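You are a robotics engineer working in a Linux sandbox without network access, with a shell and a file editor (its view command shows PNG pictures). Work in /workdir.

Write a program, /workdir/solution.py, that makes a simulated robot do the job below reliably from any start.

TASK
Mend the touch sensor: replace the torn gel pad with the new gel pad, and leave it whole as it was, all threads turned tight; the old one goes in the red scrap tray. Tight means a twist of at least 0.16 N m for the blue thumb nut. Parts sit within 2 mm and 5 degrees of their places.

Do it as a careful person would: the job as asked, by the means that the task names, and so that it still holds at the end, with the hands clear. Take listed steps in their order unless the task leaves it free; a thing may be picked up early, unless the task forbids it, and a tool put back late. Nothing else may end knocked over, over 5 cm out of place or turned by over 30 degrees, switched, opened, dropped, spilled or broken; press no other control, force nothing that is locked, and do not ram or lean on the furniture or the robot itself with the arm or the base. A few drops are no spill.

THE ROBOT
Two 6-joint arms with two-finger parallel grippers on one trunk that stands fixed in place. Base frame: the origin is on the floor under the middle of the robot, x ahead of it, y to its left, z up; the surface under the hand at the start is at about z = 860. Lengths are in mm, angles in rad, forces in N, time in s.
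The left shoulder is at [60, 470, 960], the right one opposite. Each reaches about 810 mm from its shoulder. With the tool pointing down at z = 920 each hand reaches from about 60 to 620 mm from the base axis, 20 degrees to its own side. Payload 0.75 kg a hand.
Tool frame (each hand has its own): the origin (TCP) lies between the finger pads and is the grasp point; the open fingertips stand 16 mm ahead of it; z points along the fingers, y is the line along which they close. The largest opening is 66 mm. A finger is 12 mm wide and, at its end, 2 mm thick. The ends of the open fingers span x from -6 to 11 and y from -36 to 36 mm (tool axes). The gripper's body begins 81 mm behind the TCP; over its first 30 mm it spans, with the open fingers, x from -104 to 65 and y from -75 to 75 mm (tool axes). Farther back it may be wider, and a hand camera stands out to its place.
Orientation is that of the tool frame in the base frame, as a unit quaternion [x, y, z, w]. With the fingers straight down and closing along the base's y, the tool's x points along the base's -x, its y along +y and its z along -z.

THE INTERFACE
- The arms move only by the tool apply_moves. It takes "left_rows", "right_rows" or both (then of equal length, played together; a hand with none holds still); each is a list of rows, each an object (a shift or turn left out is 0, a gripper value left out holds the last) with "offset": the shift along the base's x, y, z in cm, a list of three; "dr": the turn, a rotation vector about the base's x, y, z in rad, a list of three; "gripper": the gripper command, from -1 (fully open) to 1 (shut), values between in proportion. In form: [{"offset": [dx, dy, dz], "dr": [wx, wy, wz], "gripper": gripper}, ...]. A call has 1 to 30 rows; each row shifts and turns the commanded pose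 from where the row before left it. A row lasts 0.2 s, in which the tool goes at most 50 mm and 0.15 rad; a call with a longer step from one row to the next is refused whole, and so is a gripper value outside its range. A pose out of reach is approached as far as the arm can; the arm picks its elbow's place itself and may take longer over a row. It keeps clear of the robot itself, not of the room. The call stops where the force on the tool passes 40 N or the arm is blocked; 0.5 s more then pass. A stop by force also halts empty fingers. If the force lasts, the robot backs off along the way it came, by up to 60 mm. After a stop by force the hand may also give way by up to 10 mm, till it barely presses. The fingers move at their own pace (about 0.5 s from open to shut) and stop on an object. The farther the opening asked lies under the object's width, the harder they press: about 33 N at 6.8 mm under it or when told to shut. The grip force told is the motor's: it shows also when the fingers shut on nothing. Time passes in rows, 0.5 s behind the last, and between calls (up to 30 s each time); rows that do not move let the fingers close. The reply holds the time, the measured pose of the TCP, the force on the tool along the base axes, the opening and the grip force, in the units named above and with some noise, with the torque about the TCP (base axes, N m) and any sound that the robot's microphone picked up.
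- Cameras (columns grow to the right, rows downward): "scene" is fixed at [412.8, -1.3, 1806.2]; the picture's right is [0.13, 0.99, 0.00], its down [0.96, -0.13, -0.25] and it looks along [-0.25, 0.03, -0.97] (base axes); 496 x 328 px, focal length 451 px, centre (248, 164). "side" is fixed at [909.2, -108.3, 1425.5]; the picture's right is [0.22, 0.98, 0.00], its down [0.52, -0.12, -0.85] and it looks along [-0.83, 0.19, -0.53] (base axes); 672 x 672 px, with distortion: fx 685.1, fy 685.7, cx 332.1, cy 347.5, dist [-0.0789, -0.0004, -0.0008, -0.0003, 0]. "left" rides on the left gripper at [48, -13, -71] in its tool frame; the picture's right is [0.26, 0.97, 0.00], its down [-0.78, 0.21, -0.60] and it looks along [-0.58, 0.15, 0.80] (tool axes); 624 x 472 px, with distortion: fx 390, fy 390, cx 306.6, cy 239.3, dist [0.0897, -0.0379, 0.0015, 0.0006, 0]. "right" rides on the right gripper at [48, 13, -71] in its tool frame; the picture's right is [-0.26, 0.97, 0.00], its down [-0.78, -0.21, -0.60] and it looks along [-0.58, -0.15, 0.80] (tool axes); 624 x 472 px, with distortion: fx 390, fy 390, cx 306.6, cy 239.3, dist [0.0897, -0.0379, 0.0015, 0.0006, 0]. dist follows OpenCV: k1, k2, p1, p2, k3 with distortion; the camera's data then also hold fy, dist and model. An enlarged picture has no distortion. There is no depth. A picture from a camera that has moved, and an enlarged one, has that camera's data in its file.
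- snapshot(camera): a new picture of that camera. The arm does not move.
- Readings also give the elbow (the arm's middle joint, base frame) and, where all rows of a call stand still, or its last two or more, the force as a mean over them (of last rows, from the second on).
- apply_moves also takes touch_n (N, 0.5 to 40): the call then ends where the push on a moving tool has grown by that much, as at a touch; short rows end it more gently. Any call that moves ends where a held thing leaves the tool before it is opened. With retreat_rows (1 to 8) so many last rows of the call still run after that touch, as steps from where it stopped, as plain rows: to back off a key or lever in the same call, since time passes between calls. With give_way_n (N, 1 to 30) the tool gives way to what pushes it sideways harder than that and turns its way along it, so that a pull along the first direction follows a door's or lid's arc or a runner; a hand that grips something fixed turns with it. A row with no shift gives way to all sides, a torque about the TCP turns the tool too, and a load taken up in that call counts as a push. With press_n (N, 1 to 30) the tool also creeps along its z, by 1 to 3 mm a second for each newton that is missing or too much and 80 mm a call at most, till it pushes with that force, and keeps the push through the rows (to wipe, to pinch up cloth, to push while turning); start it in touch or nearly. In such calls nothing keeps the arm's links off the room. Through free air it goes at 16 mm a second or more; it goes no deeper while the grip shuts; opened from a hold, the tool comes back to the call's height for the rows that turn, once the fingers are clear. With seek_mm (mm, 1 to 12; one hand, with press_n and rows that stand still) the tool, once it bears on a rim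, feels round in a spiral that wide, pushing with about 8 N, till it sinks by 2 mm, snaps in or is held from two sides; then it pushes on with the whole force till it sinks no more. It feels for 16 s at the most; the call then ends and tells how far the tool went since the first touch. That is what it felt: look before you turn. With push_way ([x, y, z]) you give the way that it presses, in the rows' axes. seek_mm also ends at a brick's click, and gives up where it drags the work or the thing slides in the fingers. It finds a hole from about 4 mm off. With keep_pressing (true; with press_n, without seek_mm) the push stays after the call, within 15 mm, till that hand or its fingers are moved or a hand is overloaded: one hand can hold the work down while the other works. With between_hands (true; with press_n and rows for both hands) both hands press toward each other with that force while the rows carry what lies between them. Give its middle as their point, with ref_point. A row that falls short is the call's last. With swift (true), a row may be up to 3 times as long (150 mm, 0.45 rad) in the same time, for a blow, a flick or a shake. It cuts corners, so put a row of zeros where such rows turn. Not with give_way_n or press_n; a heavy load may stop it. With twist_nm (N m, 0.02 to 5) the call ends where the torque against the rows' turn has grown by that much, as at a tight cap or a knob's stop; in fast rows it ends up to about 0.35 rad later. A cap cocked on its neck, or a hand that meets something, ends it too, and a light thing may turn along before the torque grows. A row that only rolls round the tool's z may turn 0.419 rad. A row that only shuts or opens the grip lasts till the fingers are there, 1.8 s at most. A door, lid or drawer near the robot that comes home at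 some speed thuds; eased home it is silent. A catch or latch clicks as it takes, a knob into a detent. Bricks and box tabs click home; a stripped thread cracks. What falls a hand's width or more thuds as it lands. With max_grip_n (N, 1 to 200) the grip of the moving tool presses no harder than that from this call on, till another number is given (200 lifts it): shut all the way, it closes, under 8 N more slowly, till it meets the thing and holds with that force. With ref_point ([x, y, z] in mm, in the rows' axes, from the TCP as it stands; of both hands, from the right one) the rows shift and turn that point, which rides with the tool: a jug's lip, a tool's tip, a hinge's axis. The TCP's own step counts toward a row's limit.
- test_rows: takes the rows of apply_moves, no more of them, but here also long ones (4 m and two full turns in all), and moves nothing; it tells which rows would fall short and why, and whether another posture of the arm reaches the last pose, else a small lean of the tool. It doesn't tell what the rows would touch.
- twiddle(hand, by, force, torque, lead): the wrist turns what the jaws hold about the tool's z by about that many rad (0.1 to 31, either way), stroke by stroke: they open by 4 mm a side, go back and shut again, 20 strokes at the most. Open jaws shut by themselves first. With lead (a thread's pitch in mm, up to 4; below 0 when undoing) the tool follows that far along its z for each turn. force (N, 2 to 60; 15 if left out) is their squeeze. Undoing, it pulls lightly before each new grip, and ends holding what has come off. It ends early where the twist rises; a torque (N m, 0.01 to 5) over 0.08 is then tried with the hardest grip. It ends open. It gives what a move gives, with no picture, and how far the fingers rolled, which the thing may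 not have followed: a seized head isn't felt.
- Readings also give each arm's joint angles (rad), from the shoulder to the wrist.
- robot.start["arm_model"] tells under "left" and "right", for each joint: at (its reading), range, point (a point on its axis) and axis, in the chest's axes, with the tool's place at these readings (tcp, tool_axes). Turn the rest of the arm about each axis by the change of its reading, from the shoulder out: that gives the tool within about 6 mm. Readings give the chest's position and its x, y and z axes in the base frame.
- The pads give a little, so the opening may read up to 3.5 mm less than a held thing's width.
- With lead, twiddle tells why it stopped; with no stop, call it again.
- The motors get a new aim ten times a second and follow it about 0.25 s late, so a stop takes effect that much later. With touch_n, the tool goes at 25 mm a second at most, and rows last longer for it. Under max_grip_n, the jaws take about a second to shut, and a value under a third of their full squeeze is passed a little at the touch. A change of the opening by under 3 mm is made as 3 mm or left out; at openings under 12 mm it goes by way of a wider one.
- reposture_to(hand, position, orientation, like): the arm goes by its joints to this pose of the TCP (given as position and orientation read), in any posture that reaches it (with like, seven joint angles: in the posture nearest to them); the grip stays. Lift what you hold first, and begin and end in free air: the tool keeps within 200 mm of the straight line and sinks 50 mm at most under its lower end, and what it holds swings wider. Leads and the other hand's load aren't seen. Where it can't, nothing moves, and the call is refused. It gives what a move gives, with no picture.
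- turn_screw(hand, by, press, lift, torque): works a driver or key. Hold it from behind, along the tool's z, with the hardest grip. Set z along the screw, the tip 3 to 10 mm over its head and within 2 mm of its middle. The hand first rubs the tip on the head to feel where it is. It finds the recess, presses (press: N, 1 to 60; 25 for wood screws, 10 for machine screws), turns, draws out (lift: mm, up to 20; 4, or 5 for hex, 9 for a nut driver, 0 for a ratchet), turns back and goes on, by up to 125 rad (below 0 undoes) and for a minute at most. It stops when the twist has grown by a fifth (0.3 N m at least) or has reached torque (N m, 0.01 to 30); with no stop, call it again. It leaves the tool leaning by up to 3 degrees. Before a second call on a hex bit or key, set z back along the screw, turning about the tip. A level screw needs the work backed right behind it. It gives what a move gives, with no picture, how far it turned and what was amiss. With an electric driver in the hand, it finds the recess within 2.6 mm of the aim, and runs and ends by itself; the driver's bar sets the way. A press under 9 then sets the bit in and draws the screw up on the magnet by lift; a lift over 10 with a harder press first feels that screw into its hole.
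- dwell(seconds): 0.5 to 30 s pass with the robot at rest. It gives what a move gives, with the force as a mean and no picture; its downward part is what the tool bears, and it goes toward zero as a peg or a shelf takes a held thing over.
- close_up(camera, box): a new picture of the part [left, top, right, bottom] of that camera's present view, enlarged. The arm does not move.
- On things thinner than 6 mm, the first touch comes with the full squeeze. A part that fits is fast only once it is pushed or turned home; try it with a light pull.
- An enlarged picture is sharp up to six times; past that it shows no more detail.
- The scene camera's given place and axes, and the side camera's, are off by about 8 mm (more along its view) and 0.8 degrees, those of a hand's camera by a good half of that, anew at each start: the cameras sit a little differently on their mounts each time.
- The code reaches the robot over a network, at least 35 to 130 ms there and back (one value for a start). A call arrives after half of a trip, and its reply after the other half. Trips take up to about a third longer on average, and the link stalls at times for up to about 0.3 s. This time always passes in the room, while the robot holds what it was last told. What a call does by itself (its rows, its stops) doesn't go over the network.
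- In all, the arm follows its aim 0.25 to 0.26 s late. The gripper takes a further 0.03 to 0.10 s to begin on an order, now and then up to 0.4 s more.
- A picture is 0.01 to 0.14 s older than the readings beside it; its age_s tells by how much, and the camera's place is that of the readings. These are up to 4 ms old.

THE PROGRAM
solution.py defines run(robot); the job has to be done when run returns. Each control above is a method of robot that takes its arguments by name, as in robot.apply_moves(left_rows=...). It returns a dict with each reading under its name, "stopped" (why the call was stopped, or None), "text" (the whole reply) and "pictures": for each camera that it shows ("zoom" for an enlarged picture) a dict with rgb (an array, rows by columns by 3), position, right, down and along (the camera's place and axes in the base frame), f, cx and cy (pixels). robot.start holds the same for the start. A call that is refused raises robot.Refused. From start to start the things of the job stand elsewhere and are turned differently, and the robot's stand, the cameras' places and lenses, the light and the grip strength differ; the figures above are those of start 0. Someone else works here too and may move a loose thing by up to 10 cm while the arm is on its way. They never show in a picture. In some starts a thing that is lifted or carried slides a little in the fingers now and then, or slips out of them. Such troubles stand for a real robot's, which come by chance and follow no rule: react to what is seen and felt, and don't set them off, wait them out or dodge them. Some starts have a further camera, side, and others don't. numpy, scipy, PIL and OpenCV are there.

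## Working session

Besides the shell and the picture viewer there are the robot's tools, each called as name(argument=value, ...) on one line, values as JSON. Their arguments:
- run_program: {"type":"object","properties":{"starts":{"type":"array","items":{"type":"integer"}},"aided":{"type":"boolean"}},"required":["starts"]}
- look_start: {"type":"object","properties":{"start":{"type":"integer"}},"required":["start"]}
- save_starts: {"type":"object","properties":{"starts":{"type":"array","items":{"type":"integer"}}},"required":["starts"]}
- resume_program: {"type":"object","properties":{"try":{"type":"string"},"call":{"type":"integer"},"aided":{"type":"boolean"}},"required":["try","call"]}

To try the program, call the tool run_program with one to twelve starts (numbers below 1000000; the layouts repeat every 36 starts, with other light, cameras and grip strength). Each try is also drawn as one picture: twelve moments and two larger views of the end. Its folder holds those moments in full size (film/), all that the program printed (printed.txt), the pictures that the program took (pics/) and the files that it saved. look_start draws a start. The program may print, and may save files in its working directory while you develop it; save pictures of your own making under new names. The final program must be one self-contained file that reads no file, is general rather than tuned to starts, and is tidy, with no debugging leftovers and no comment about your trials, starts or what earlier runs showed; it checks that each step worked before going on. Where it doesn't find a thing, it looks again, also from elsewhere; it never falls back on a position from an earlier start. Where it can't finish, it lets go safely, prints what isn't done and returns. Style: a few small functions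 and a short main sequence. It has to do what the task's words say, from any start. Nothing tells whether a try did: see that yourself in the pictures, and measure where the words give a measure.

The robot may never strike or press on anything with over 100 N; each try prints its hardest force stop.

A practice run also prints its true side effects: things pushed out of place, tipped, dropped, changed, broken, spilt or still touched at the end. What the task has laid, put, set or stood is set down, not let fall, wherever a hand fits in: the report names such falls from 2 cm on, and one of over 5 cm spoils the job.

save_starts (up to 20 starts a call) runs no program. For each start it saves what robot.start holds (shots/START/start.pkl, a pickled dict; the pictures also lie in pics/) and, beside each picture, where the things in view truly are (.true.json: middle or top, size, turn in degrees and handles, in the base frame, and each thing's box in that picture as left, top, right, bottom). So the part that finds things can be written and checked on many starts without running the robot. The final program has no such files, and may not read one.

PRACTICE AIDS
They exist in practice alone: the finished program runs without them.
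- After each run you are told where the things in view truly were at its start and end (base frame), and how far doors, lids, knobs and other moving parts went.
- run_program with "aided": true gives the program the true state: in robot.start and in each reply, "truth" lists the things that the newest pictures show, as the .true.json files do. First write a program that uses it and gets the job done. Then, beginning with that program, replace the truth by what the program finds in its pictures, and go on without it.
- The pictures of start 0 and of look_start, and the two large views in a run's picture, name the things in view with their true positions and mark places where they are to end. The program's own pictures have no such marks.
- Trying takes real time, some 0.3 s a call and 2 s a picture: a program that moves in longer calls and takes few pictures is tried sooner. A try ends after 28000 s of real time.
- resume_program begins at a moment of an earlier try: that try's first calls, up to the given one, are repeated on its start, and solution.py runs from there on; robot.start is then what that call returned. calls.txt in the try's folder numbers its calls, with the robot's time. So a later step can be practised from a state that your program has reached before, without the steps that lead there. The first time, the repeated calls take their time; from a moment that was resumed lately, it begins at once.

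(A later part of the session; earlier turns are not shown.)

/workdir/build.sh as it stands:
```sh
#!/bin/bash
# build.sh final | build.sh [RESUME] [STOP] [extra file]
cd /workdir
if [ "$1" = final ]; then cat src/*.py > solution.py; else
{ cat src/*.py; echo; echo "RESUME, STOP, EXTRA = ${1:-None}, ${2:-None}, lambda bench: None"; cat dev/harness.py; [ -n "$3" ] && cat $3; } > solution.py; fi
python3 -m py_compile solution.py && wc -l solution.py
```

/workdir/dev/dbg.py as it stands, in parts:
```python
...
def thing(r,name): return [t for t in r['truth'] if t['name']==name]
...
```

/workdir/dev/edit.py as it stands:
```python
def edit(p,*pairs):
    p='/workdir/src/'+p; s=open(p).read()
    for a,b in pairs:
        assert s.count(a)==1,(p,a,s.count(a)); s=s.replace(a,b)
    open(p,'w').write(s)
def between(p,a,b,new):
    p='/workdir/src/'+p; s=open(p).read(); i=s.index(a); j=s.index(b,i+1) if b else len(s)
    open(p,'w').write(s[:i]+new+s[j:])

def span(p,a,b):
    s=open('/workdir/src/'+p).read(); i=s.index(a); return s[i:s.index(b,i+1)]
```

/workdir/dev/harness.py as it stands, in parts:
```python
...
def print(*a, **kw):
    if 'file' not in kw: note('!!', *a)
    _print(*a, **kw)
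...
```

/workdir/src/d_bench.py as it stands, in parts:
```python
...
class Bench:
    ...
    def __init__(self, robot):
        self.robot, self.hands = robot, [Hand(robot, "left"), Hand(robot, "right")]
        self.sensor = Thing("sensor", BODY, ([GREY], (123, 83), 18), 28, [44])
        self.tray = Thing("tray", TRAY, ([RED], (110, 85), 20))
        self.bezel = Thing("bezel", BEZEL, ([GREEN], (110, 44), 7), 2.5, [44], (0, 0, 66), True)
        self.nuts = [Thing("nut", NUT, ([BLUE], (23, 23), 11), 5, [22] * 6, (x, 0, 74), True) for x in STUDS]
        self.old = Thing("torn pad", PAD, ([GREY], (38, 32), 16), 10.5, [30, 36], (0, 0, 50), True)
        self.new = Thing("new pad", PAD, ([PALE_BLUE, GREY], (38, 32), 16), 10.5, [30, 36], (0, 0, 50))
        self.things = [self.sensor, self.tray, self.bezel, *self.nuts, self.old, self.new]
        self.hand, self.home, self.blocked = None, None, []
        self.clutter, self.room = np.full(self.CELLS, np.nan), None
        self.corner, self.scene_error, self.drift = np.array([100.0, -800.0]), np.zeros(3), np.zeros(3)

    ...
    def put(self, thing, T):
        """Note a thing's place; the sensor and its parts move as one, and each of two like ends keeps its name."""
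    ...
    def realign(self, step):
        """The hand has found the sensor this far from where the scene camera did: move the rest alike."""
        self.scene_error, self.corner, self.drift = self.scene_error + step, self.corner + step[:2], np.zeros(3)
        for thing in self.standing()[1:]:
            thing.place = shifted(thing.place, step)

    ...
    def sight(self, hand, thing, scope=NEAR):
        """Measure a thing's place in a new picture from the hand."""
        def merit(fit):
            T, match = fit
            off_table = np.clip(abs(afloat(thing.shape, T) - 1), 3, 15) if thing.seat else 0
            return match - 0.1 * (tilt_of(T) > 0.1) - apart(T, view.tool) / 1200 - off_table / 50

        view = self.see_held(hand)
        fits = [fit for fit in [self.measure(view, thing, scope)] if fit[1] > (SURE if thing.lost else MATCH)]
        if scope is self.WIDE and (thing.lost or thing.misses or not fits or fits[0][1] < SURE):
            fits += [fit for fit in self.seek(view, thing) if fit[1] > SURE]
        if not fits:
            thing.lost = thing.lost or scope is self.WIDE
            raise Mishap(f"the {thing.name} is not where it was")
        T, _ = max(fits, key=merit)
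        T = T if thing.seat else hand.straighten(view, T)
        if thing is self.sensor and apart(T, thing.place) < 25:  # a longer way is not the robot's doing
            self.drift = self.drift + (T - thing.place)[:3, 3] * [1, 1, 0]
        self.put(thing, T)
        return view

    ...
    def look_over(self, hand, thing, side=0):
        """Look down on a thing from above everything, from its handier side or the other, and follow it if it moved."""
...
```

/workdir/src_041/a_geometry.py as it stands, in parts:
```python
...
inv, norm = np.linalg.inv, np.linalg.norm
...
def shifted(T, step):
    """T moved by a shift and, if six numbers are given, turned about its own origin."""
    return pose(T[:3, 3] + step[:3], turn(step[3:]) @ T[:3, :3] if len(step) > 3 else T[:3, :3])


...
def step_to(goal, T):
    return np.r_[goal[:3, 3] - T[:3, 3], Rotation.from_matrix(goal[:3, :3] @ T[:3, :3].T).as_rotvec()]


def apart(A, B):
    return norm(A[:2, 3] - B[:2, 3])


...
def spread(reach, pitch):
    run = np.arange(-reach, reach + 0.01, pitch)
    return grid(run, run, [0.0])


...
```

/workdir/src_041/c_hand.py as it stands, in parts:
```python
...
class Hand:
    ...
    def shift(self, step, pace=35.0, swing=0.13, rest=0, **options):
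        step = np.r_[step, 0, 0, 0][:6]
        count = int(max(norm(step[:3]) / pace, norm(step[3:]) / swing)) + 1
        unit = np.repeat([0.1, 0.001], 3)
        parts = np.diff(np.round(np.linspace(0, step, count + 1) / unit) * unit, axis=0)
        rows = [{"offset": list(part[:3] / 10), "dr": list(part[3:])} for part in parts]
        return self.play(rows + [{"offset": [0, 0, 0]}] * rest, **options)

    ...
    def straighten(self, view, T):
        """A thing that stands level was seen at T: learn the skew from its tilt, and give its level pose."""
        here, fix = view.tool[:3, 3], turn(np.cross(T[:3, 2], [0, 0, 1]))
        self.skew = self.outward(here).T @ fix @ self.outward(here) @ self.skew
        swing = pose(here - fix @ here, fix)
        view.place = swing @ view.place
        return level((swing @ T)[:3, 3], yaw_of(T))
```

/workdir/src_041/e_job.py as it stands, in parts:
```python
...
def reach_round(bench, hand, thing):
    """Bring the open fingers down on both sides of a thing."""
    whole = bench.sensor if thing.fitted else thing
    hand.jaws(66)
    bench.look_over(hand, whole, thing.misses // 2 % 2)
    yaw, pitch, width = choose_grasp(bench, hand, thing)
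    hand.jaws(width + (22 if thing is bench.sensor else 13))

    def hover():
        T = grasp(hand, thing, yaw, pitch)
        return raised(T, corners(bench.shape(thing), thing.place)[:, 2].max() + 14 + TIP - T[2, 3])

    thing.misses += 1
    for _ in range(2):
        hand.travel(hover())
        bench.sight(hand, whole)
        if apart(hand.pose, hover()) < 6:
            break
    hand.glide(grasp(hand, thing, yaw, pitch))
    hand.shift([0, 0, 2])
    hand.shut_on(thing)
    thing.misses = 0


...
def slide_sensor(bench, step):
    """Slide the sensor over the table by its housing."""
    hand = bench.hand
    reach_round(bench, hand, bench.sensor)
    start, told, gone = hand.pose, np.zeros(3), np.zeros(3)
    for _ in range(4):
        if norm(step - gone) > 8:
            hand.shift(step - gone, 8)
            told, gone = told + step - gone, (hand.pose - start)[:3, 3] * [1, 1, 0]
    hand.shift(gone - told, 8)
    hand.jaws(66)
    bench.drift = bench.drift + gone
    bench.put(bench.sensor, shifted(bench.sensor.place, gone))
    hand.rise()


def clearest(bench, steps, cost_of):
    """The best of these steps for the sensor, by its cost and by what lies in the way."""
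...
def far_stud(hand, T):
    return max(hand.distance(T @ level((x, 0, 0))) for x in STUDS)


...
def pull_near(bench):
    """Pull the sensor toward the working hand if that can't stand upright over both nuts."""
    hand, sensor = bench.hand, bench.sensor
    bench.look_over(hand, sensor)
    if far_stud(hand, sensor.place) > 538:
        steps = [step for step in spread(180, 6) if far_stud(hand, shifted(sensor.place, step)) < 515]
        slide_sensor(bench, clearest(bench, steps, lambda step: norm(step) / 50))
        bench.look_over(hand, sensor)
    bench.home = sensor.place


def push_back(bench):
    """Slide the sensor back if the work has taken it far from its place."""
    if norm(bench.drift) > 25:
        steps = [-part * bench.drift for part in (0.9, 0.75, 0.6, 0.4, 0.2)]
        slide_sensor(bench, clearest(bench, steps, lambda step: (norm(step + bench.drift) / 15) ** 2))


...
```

```bash
cd /workdir; python3 - <<'E'
import sys; sys.path.insert(0,'dev')
from edit import *
edit('a_geometry.py',('''def apart(A, B):''','''def slide_to(goal, T):
    """The part of a step that lies in the table's plane."""
    return step_to(goal, T) * [1, 1, 0, 0, 0, 1]


def sweep(slide):
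    """About how far the sensor's corners go in a slide."""
    return norm(slide * [1, 1, 0, 0, 0, 75])


def apart(A, B):'''))
edit('d_bench.py',
('np.array([100.0, -800.0]), np.zeros(3), np.zeros(3)','np.array([100.0, -800.0]), np.zeros(3), np.zeros(6)'),
('self.corner + step[:2], np.zeros(3)','self.corner + step[:2], np.zeros(6)'),
('''        T, _ = max(fits, key=merit)
        T = T if thing.seat else hand.straighten(view, T)
        if thing is self.sensor and apart(T, thing.place) < 25:  # a longer way is not the robot's doing
            self.drift = self.drift + (T - thing.place)[:3, 3] * [1, 1, 0]
        self.put(thing, T)
''','''        before, (T, _) = thing.place, max(fits, key=merit)
        self.put(thing, T if thing.seat else hand.straighten(view, T))
        if thing is self.sensor and apart(thing.place, before) < 30:  # a longer way is not the robot's doing
            self.drift = self.drift + slide_to(thing.place, before)
'''))
edit('e_job.py',
('''    """Slide the sensor over the table by its housing."""''','''    """Slide and turn the sensor on the table by its housing."""'''),
('''hand.pose, np.zeros(3), np.zeros(3)
    for _ in range(4):
        if norm(step - gone) > 8:
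            hand.shift(step - gone, 8)
            told, gone = told + step - gone, (hand.pose - start)[:3, 3] * [1, 1, 0]
''','''hand.pose, np.zeros(6), np.zeros(6)
    for _ in range(4):
        if sweep(step - gone) > 8:
            hand.shift(step - gone, 8, 0.08)
            told, gone = told + step - gone, slide_to(hand.pose, start)
'''),
('''        steps = [step for step in spread(180, 6) if far_stud(hand, shifted(sensor.place, step)) < 515]
        slide_sensor(bench, clearest(bench, steps, lambda step: norm(step) / 50))''',
'''        steps = [np.r_[step, 0, 0, 0] for step in spread(180, 6) if far_stud(hand, shifted(sensor.place, step)) < 515]
        slide_sensor(bench, clearest(bench, steps, lambda step: sweep(step) / 50))'''),
('''    """Slide the sensor back if the work has taken it far from its place."""
    if norm(bench.drift) > 25:''','''    """Slide the sensor back if the work has shifted or turned it far from its place."""
    if sweep(bench.drift) > 25:'''),
('(norm(step + bench.drift) / 15) ** 2))','(sweep(step + bench.drift) / 15) ** 2))'))
E
./build.sh None None; grep -n "def push_back" -A8 src/e_job.py; grep -n "def slide_sensor" -A18 src/e_job.py
```

```text
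1364 solution.py
378:def push_back(bench):
379-    """Slide the sensor back if the work has shifted or turned it far from its place."""
380-    if sweep(bench.drift) > 25:
381-        steps = [-part * bench.drift for part in (0.9, 0.75, 0.6, 0.4, 0.2)]
382-        slide_sensor(bench, clearest(bench, steps, lambda step: (sweep(step + bench.drift) / 15) ** 2))
383-
384-
385-def scrap(bench):
386-    """Lay the torn pad in the tray; if it has fallen in, it is taken up and laid down properly."""
325:def slide_sensor(bench, step):
326-    """Slide and turn the sensor on the table by its housing."""
327-    hand = bench.hand
328-    reach_round(bench, hand, bench.sensor)
329-    start, told, gone = hand.pose, np.zeros(6), np.zeros(6)
330-    for _ in range(4):
331-        if sweep(step - gone) > 8:
332-            hand.shift(step - gone, 8, 0.08)
333-            told, gone = told + step - gone, slide_to(hand.pose, start)
334-    hand.shift(gone - told, 8)
335-    hand.jaws(66)
336-    bench.drift = bench.drift + gone
337-    bench.put(bench.sensor, shifted(bench.sensor.place, gone))
338-    hand.rise()
339-
340-
341-def clearest(bench, steps, cost_of):
342-    """The best of these steps for the sensor, by its cost and by what lies in the way."""
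343-    def trouble(step):
```

```bash
cd /workdir; cat > dev/x_turn.py <<'E'

def _twist(bench):
    sign = 1 if int(abs(bench.sensor.place[0, 3])) % 2 else -1
    slide_sensor(bench, np.array([0, 0, 0, 0, 0, sign * 0.8]))
    bench.look_over(bench.hand, bench.sensor); print('drift', bench.drift[:2], np.degrees(bench.drift[5]))
def _after(bench):
    bench.look_over(bench.hand, bench.sensor); print('left', bench.drift[:2], np.degrees(bench.drift[5]))
def plan(bench):
    return [('find', begin), ('pull', pull_near), ('twist', _twist), ('back', push_back), ('look', _after)]
E
./build.sh None None dev/x_turn.py
```

```text
1373 solution.py
```

run_program(starts=[328,272,200,184,233,306])

```text
start 328: the program ran to its end; ended at 88 s after 65 calls; force stops 0; side effects: none; picture: runs/042_start328/film.png
truly, at the start (base frame, mm): sensor body middle [406.0, 113.0, 900.0], turned -88.0 degrees; gel pad middle [281.0, 81.0, 873.0], turned -156.0 degrees; bezel middle [406.0, 113.0, 930.0], turned -88.0 degrees; blue thumb nut middle [404.0, 156.0, 940.0], turned -88.0 degrees; blue thumb nut middle [408.0, 70.0, 940.0], turned -88.0 degrees; torn gel pad middle [406.0, 113.0, 923.0], turned -88.0 degrees; red scrap tray top [344.0, -126.0, 864.0], turned -87.0 degrees; scrap tray middle [344.0, -126.0, 873.0], turned -87.0 degrees; ink pad middle [540.0, 240.0, 866.0], turned -94.0 degrees; stapler arm middle [551.0, 430.0, 901.0], turned to -0.0 degrees (shut 0.0, open 9.0); rubber stamp middle [540.0, 100.0, 899.0], turned -82.0 degrees; kitchen scale tare button middle [507.0, -142.0, 879.0], slid to -0.0 (shut 0.0, open 2.0); stapler middle [550.0, 430.0, 876.0], turned -15.0 degrees; kitchen scale middle [595.0, -90.0, 869.0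], turned -92.0 degrees; mug middle [700.0, 280.0, 907.0], turned 110.0 degrees; pen pot middle [695.0, 110.0, 909.0], turned -90.0 degrees
truly, at the end (base frame, mm): sensor body middle [398.0, 113.0, 900.0], turned -78.0 degrees; gel pad middle [281.0, 81.0, 873.0], turned -156.0 degrees; bezel middle [398.0, 113.0, 930.0], turned -78.0 degrees; blue thumb nut middle [390.0, 155.0, 940.0], turned -78.0 degrees; blue thumb nut middle [407.0, 70.0, 940.0], turned -78.0 degrees; torn gel pad middle [398.0, 113.0, 923.0], turned -78.0 degrees; red scrap tray top [344.0, -126.0, 864.0], turned -87.0 degrees; spray trigger middle [493.0, -662.0, 1060.0], turned to -0.0 degrees (shut 0.0, open 17.0); spray head middle [493.0, -686.0, 988.0], turned -90.0 degrees; spray bottle middle [493.0, -700.0, 959.0], turned -90.0 degrees; stapler arm middle [551.0, 430.0, 901.0], turned to -0.0 degrees (shut 0.0, open 9.0); stapler middle [550.0, 430.0, 876.0], turned -15.0 degrees; scrap tray middle [344.0, -126.0, 873.0], turned -87.0 degrees
truly, parts that move: stapler arm turns from 0 (shut) to 9 (open) degrees: -0 at the start, -0 to -0 on the way, -0 at the end; kitchen scale tare button slides from 0 (shut) to 2 (open) mm: -0 at the start, -0 to -0 on the way, -0 at the end; spray trigger turns from 0 (shut) to 17 (open) degrees: -0 at the start, -0 to -0 on the way, -0 at the end
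drift [  2.1 -14.3] 41.80553527596836
left [-7.4 -1.6] 9.5760555779034
The sensor is mended.

start 272: the program ran to its end; ended at 117 s after 92 calls; force stops 0; side effects: none; picture: runs/042_start272/film.png
truly, at the start (base frame, mm): sensor body middle [464.0, 72.0, 900.0], turned -83.0 degrees; gel pad middle [451.0, 188.0, 873.0], turned -122.0 degrees; bezel middle [464.0, 72.0, 930.0], turned -83.0 degrees; blue thumb nut middle [459.0, 115.0, 940.0], turned -83.0 degrees; blue thumb nut middle [470.0, 30.0, 940.0], turned -83.0 degrees; torn gel pad middle [464.0, 72.0, 923.0], turned -83.0 degrees; red scrap tray top [436.0, -105.0, 864.0], turned -70.0 degrees; scrap tray middle [436.0, -105.0, 873.0], turned -70.0 degrees; kitchen scale tare button middle [607.0, -142.0, 879.0], slid to -0.0 (shut 0.0, open 2.0); rubber stamp middle [640.0, 100.0, 899.0], turned -82.0 degrees; ink pad middle [640.0, 240.0, 866.0], turned -94.0 degrees
truly, at the end (base frame, mm): sensor body middle [451.0, 76.0, 900.0], turned -78.0 degrees; gel pad middle [448.0, 195.0, 873.0], turned -130.0 degrees; bezel middle [451.0, 76.0, 930.0], turned -78.0 degrees; blue thumb nut middle [442.0, 118.0, 940.0], turned -78.0 degrees; blue thumb nut middle [460.0, 34.0, 940.0], turned -78.0 degrees; torn gel pad middle [451.0, 76.0, 923.0], turned -78.0 degrees; red scrap tray top [436.0, -105.0, 864.0], turned -70.0 degrees; spray head middle [593.0, -686.0, 988.0], turned -90.0 degrees
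truly, parts that move: kitchen scale tare button slides from 0 (shut) to 2 (open) mm: -0 at the start, -0 to -0 on the way, -0 at the end; stapler arm turns from 0 (shut) to 9 (open) degrees: -0 at the start, -0 to -0 on the way, -0 at the end
drift [-95.2  41.2] 36.7116784833561
left [-12.3   3.5] 4.6961808886106455
The sensor is mended.

start 200: the program ran to its end; ended at 125 s after 95 calls; force stops 0; side effects: none; picture: runs/042_start200/film.png
truly, at the start (base frame, mm): sensor body middle [464.0, 72.0, 900.0], turned -83.0 degrees; gel pad middle [451.0, 188.0, 873.0], turned -122.0 degrees; bezel middle [464.0, 72.0, 930.0], turned -83.0 degrees; blue thumb nut middle [459.0, 115.0, 940.0], turned -83.0 degrees; blue thumb nut middle [470.0, 30.0, 940.0], turned -83.0 degrees; torn gel pad middle [464.0, 72.0, 923.0], turned -83.0 degrees; red scrap tray top [436.0, -105.0, 864.0], turned -70.0 degrees; scrap tray middle [436.0, -105.0, 873.0], turned -70.0 degrees; ink pad middle [640.0, 240.0, 866.0], turned -94.0 degrees; rubber stamp middle [640.0, 100.0, 899.0], turned -82.0 degrees; kitchen scale tare button middle [607.0, -142.0, 879.0], slid to -0.0 (shut 0.0, open 2.0); stapler arm middle [651.0, 430.0, 901.0], turned to -0.0 degrees (shut 0.0, open 9.0); stapler middle [650.0, 430.0, 876.0], turned -15.0 degrees
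truly, at the end (base frame, mm): sensor body middle [461.0, 79.0, 900.0], turned -86.0 degrees; gel pad middle [446.0, 198.0, 873.0], turned -133.0 degrees; bezel middle [461.0, 79.0, 930.0], turned -86.0 degrees; blue thumb nut middle [458.0, 122.0, 940.0], turned -86.0 degrees; blue thumb nut middle [464.0, 36.0, 940.0], turned -86.0 degrees; torn gel pad middle [461.0, 79.0, 923.0], turned -86.0 degrees; red scrap tray top [436.0, -105.0, 864.0], turned -70.0 degrees; spray head middle [593.0, -686.0, 988.0], turned -90.0 degrees
truly, parts that move: kitchen scale tare button slides from 0 (shut) to 2 (open) mm: -0 at the start, -0 to -0 on the way, -0 at the end; stapler arm turns from 0 (shut) to 9 (open) degrees: -0 at the start, -0 to -0 on the way, -0 at the end
drift [-96.5  35.1] -43.18884546134635
left [-1.7  6.2] -3.5188008351471436
The sensor is mended.

start 184: the program ran to its end; ended at 90 s after 66 calls; force stops 0; side effects: none; picture: runs/042_start184/film.png
truly, at the start (base frame, mm): sensor body middle [406.0, 113.0, 900.0], turned -88.0 degrees; gel pad middle [281.0, 81.0, 873.0], turned -156.0 degrees; bezel middle [406.0, 113.0, 930.0], turned -88.0 degrees; blue thumb nut middle [404.0, 156.0, 940.0], turned -88.0 degrees; blue thumb nut middle [408.0, 70.0, 940.0], turned -88.0 degrees; torn gel pad middle [406.0, 113.0, 923.0], turned -88.0 degrees; red scrap tray top [344.0, -126.0, 864.0], turned -87.0 degrees; scrap tray middle [344.0, -126.0, 873.0], turned -87.0 degrees; rubber stamp middle [540.0, 100.0, 899.0], turned -82.0 degrees; kitchen scale tare button middle [507.0, -142.0, 879.0], slid to -0.0 (shut 0.0, open 2.0); ink pad middle [540.0, 240.0, 866.0], turned -94.0 degrees; kitchen scale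 middle [595.0, -90.0, 869.0], turned -92.0 degrees; stapler arm middle [551.0, 430.0, 901.0], turned to -0.0 degrees (shut 0.0, open 9.0); stapler middle [550.0, 430.0, 876.0], turned -15.0 degrees; pen pot middle [695.0, 110.0, 909.0], turned -90.0 degrees
truly, at the end (base frame, mm): sensor body middle [405.0, 117.0, 900.0], turned -72.0 degrees; gel pad middle [281.0, 81.0, 873.0], turned -156.0 degrees; bezel middle [405.0, 117.0, 930.0], turned -72.0 degrees; blue thumb nut middle [392.0, 158.0, 940.0], turned -72.0 degrees; blue thumb nut middle [418.0, 76.0, 940.0], turned -72.0 degrees; torn gel pad middle [405.0, 117.0, 923.0], turned -72.0 degrees; red scrap tray top [344.0, -126.0, 864.0], turned -87.0 degrees; spray trigger middle [493.0, -662.0, 1060.0], turned to -0.0 degrees (shut 0.0, open 17.0); stapler arm middle [551.0, 430.0, 901.0], turned to -0.0 degrees (shut 0.0, open 9.0); spray bottle middle [493.0, -700.0, 959.0], turned -90.0 degrees; stapler middle [550.0, 430.0, 876.0], turned -15.0 degrees; scrap tray middle [344.0, -126.0, 873.0], turned -87.0 degrees
truly, parts that move: kitchen scale tare button slides from 0 (shut) to 2 (open) mm: -0 at the start, -0 to -0 on the way, -0 at the end; stapler arm turns from 0 (shut) to 9 (open) degrees: -0 at the start, -0 to -0 on the way, -0 at the end; top drawer cabinet drawer slides from 0 (shut) to 395 (open) mm: 0 at the start, 0 to 0 on the way, 0 at the end; spray trigger turns from 0 (shut) to 17 (open) degrees: -0 at the start, -0 to -0 on the way, -0 at the end
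drift [ 3.8 -8.8] 35.217711653254845
left [-1.6  3.5] 15.2641620729475
The sensor is mended.

start 233: the program ran to its end; ended at 118 s after 93 calls; force stops 0; side effects: none; picture: runs/042_start233/film.png
truly, at the start (base frame, mm): sensor body middle [385.0, 52.0, 900.0], turned -39.0 degrees; gel pad middle [414.0, 178.0, 873.0], turned -47.0 degrees; bezel middle [385.0, 52.0, 930.0], turned -39.0 degrees; blue thumb nut middle [351.0, 79.0, 940.0], turned -39.0 degrees; blue thumb nut middle [418.0, 25.0, 940.0], turned -39.0 degrees; torn gel pad middle [385.0, 52.0, 923.0], turned -39.0 degrees; red scrap tray top [384.0, -201.0, 864.0], turned -91.0 degrees; scrap tray middle [384.0, -201.0, 873.0], turned -91.0 degrees; kitchen scale tare button middle [507.0, -142.0, 879.0], slid to -0.0 (shut 0.0, open 2.0); rubber stamp middle [540.0, 100.0, 899.0], turned -82.0 degrees; ink pad middle [540.0, 240.0, 866.0], turned -94.0 degrees; kitchen scale middle [595.0, -90.0, 869.0], turned -92.0 degrees; stapler arm middle [551.0, 430.0, 901.0], turned to -0.0 degrees (shut 0.0, open 9.0); stapler middle [550.0, 430.0, 876.0], turned -15.0 degrees
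truly, at the end (base frame, mm): sensor body middle [381.0, 55.0, 900.0], turned -41.0 degrees; gel pad middle [414.0, 178.0, 873.0], turned -47.0 degrees; bezel middle [381.0, 55.0, 930.0], turned -41.0 degrees; blue thumb nut middle [349.0, 83.0, 940.0], turned -41.0 degrees; blue thumb nut middle [414.0, 27.0, 940.0], turned -41.0 degrees; torn gel pad middle [381.0, 55.0, 923.0], turned -41.0 degrees; red scrap tray top [384.0, -201.0, 864.0], turned -91.0 degrees; spray head middle [493.0, -686.0, 988.0], turned -90.0 degrees; stapler arm middle [551.0, 430.0, 901.0], turned to -0.0 degrees (shut 0.0, open 9.0); spray bottle middle [493.0, -700.0, 959.0], turned -90.0 degrees; scrap tray middle [384.0, -201.0, 873.0], turned -91.0 degrees; stapler middle [550.0, 430.0, 876.0], turned -15.0 degrees
truly, parts that move: kitchen scale tare button slides from 0 (shut) to 2 (open) mm: -0 at the start, -0 to -0 on the way, -0 at the end; stapler arm turns from 0 (shut) to 9 (open) degrees: -0 at the start, -0 to -0 on the way, -0 at the end
drift [-82.7   7.5] -38.05269263244952
left [-3.3  3. ] -2.3559680100396774
The sensor is mended.

start 306: the program ran to its end; ended at 120 s after 94 calls; force stops 0; side effects: none; picture: runs/042_start306/film.png
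truly, at the start (base frame, mm): sensor body middle [308.0, 11.0, 900.0], turned -62.0 degrees; gel pad middle [370.0, 146.0, 873.0], turned 148.0 degrees; bezel middle [308.0, 11.0, 930.0], turned -62.0 degrees; blue thumb nut middle [288.0, 49.0, 940.0], turned -62.0 degrees; blue thumb nut middle [328.0, -27.0, 940.0], turned -62.0 degrees; torn gel pad middle [308.0, 11.0, 923.0], turned -62.0 degrees; red scrap tray top [297.0, -206.0, 864.0], turned -93.0 degrees; scrap tray middle [297.0, -206.0, 873.0], turned -93.0 degrees; kitchen scale tare button middle [507.0, -142.0, 879.0], slid to -0.0 (shut 0.0, open 2.0); rubber stamp middle [540.0, 100.0, 899.0], turned -82.0 degrees; ink pad middle [540.0, 240.0, 866.0], turned -94.0 degrees; kitchen scale middle [595.0, -90.0, 869.0], turned -92.0 degrees
truly, at the end (base frame, mm): sensor body middle [297.0, 10.0, 900.0], turned -56.0 degrees; gel pad middle [370.0, 146.0, 873.0], turned 148.0 degrees; bezel middle [297.0, 10.0, 930.0], turned -56.0 degrees; blue thumb nut middle [273.0, 46.0, 940.0], turned -56.0 degrees; blue thumb nut middle [321.0, -26.0, 940.0], turned -56.0 degrees; torn gel pad middle [297.0, 10.0, 923.0], turned -56.0 degrees; red scrap tray top [297.0, -206.0, 864.0], turned -93.0 degrees; spray trigger middle [493.0, -662.0, 1060.0], turned to -0.0 degrees (shut 0.0, open 17.0); stapler arm middle [551.0, 430.0, 901.0], turned to -0.0 degrees (shut 0.0, open 9.0); spray bottle middle [493.0, -700.0, 959.0], turned -90.0 degrees; scrap tray middle [297.0, -206.0, 873.0], turned -93.0 degrees; stapler middle [550.0, 430.0, 876.0], turned -15.0 degrees; ink pad middle [540.0, 240.0, 866.0], turned -94.0 degrees
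truly, parts that move: kitchen scale tare button slides from 0 (shut) to 2 (open) mm: -0 at the start, -0 to -0 on the way, -0 at the end; stapler arm turns from 0 (shut) to 9 (open) degrees: -0 at the start, -0 to -0 on the way, -0 at the end; spray trigger turns from 0 (shut) to 17 (open) degrees: -0 at the start, -0 to -0 on the way, -0 at the end
drift [-28.2 -36.3] 46.19376582915168
left [-11.1  -1. ] 5.9047472571814374
The sensor is mended.
```

```bash
cd /workdir; python3 - <<'E'
import sys; sys.path.insert(0,'dev')
from edit import *
edit('e_job.py',
('''    if sweep(bench.drift) > 25:
        steps = [-part * bench.drift for part in (0.9, 0.75, 0.6, 0.4, 0.2)]
        slide_sensor(bench, clearest(bench, steps, lambda step: (sweep(step + bench.drift) / 15) ** 2))
''','''    for _ in range(2):
        if sweep(bench.drift) > 25:
            steps = [-part * bench.drift for part in (0.9, 0.75, 0.6, 0.4, 0.2)]
            slide_sensor(bench, clearest(bench, steps, lambda step: (sweep(step + bench.drift) / 15) ** 2))
            bench.look_over(bench.hand, bench.sensor)
'''))
E
./build.sh None None
```

```text
1366 solution.py
```

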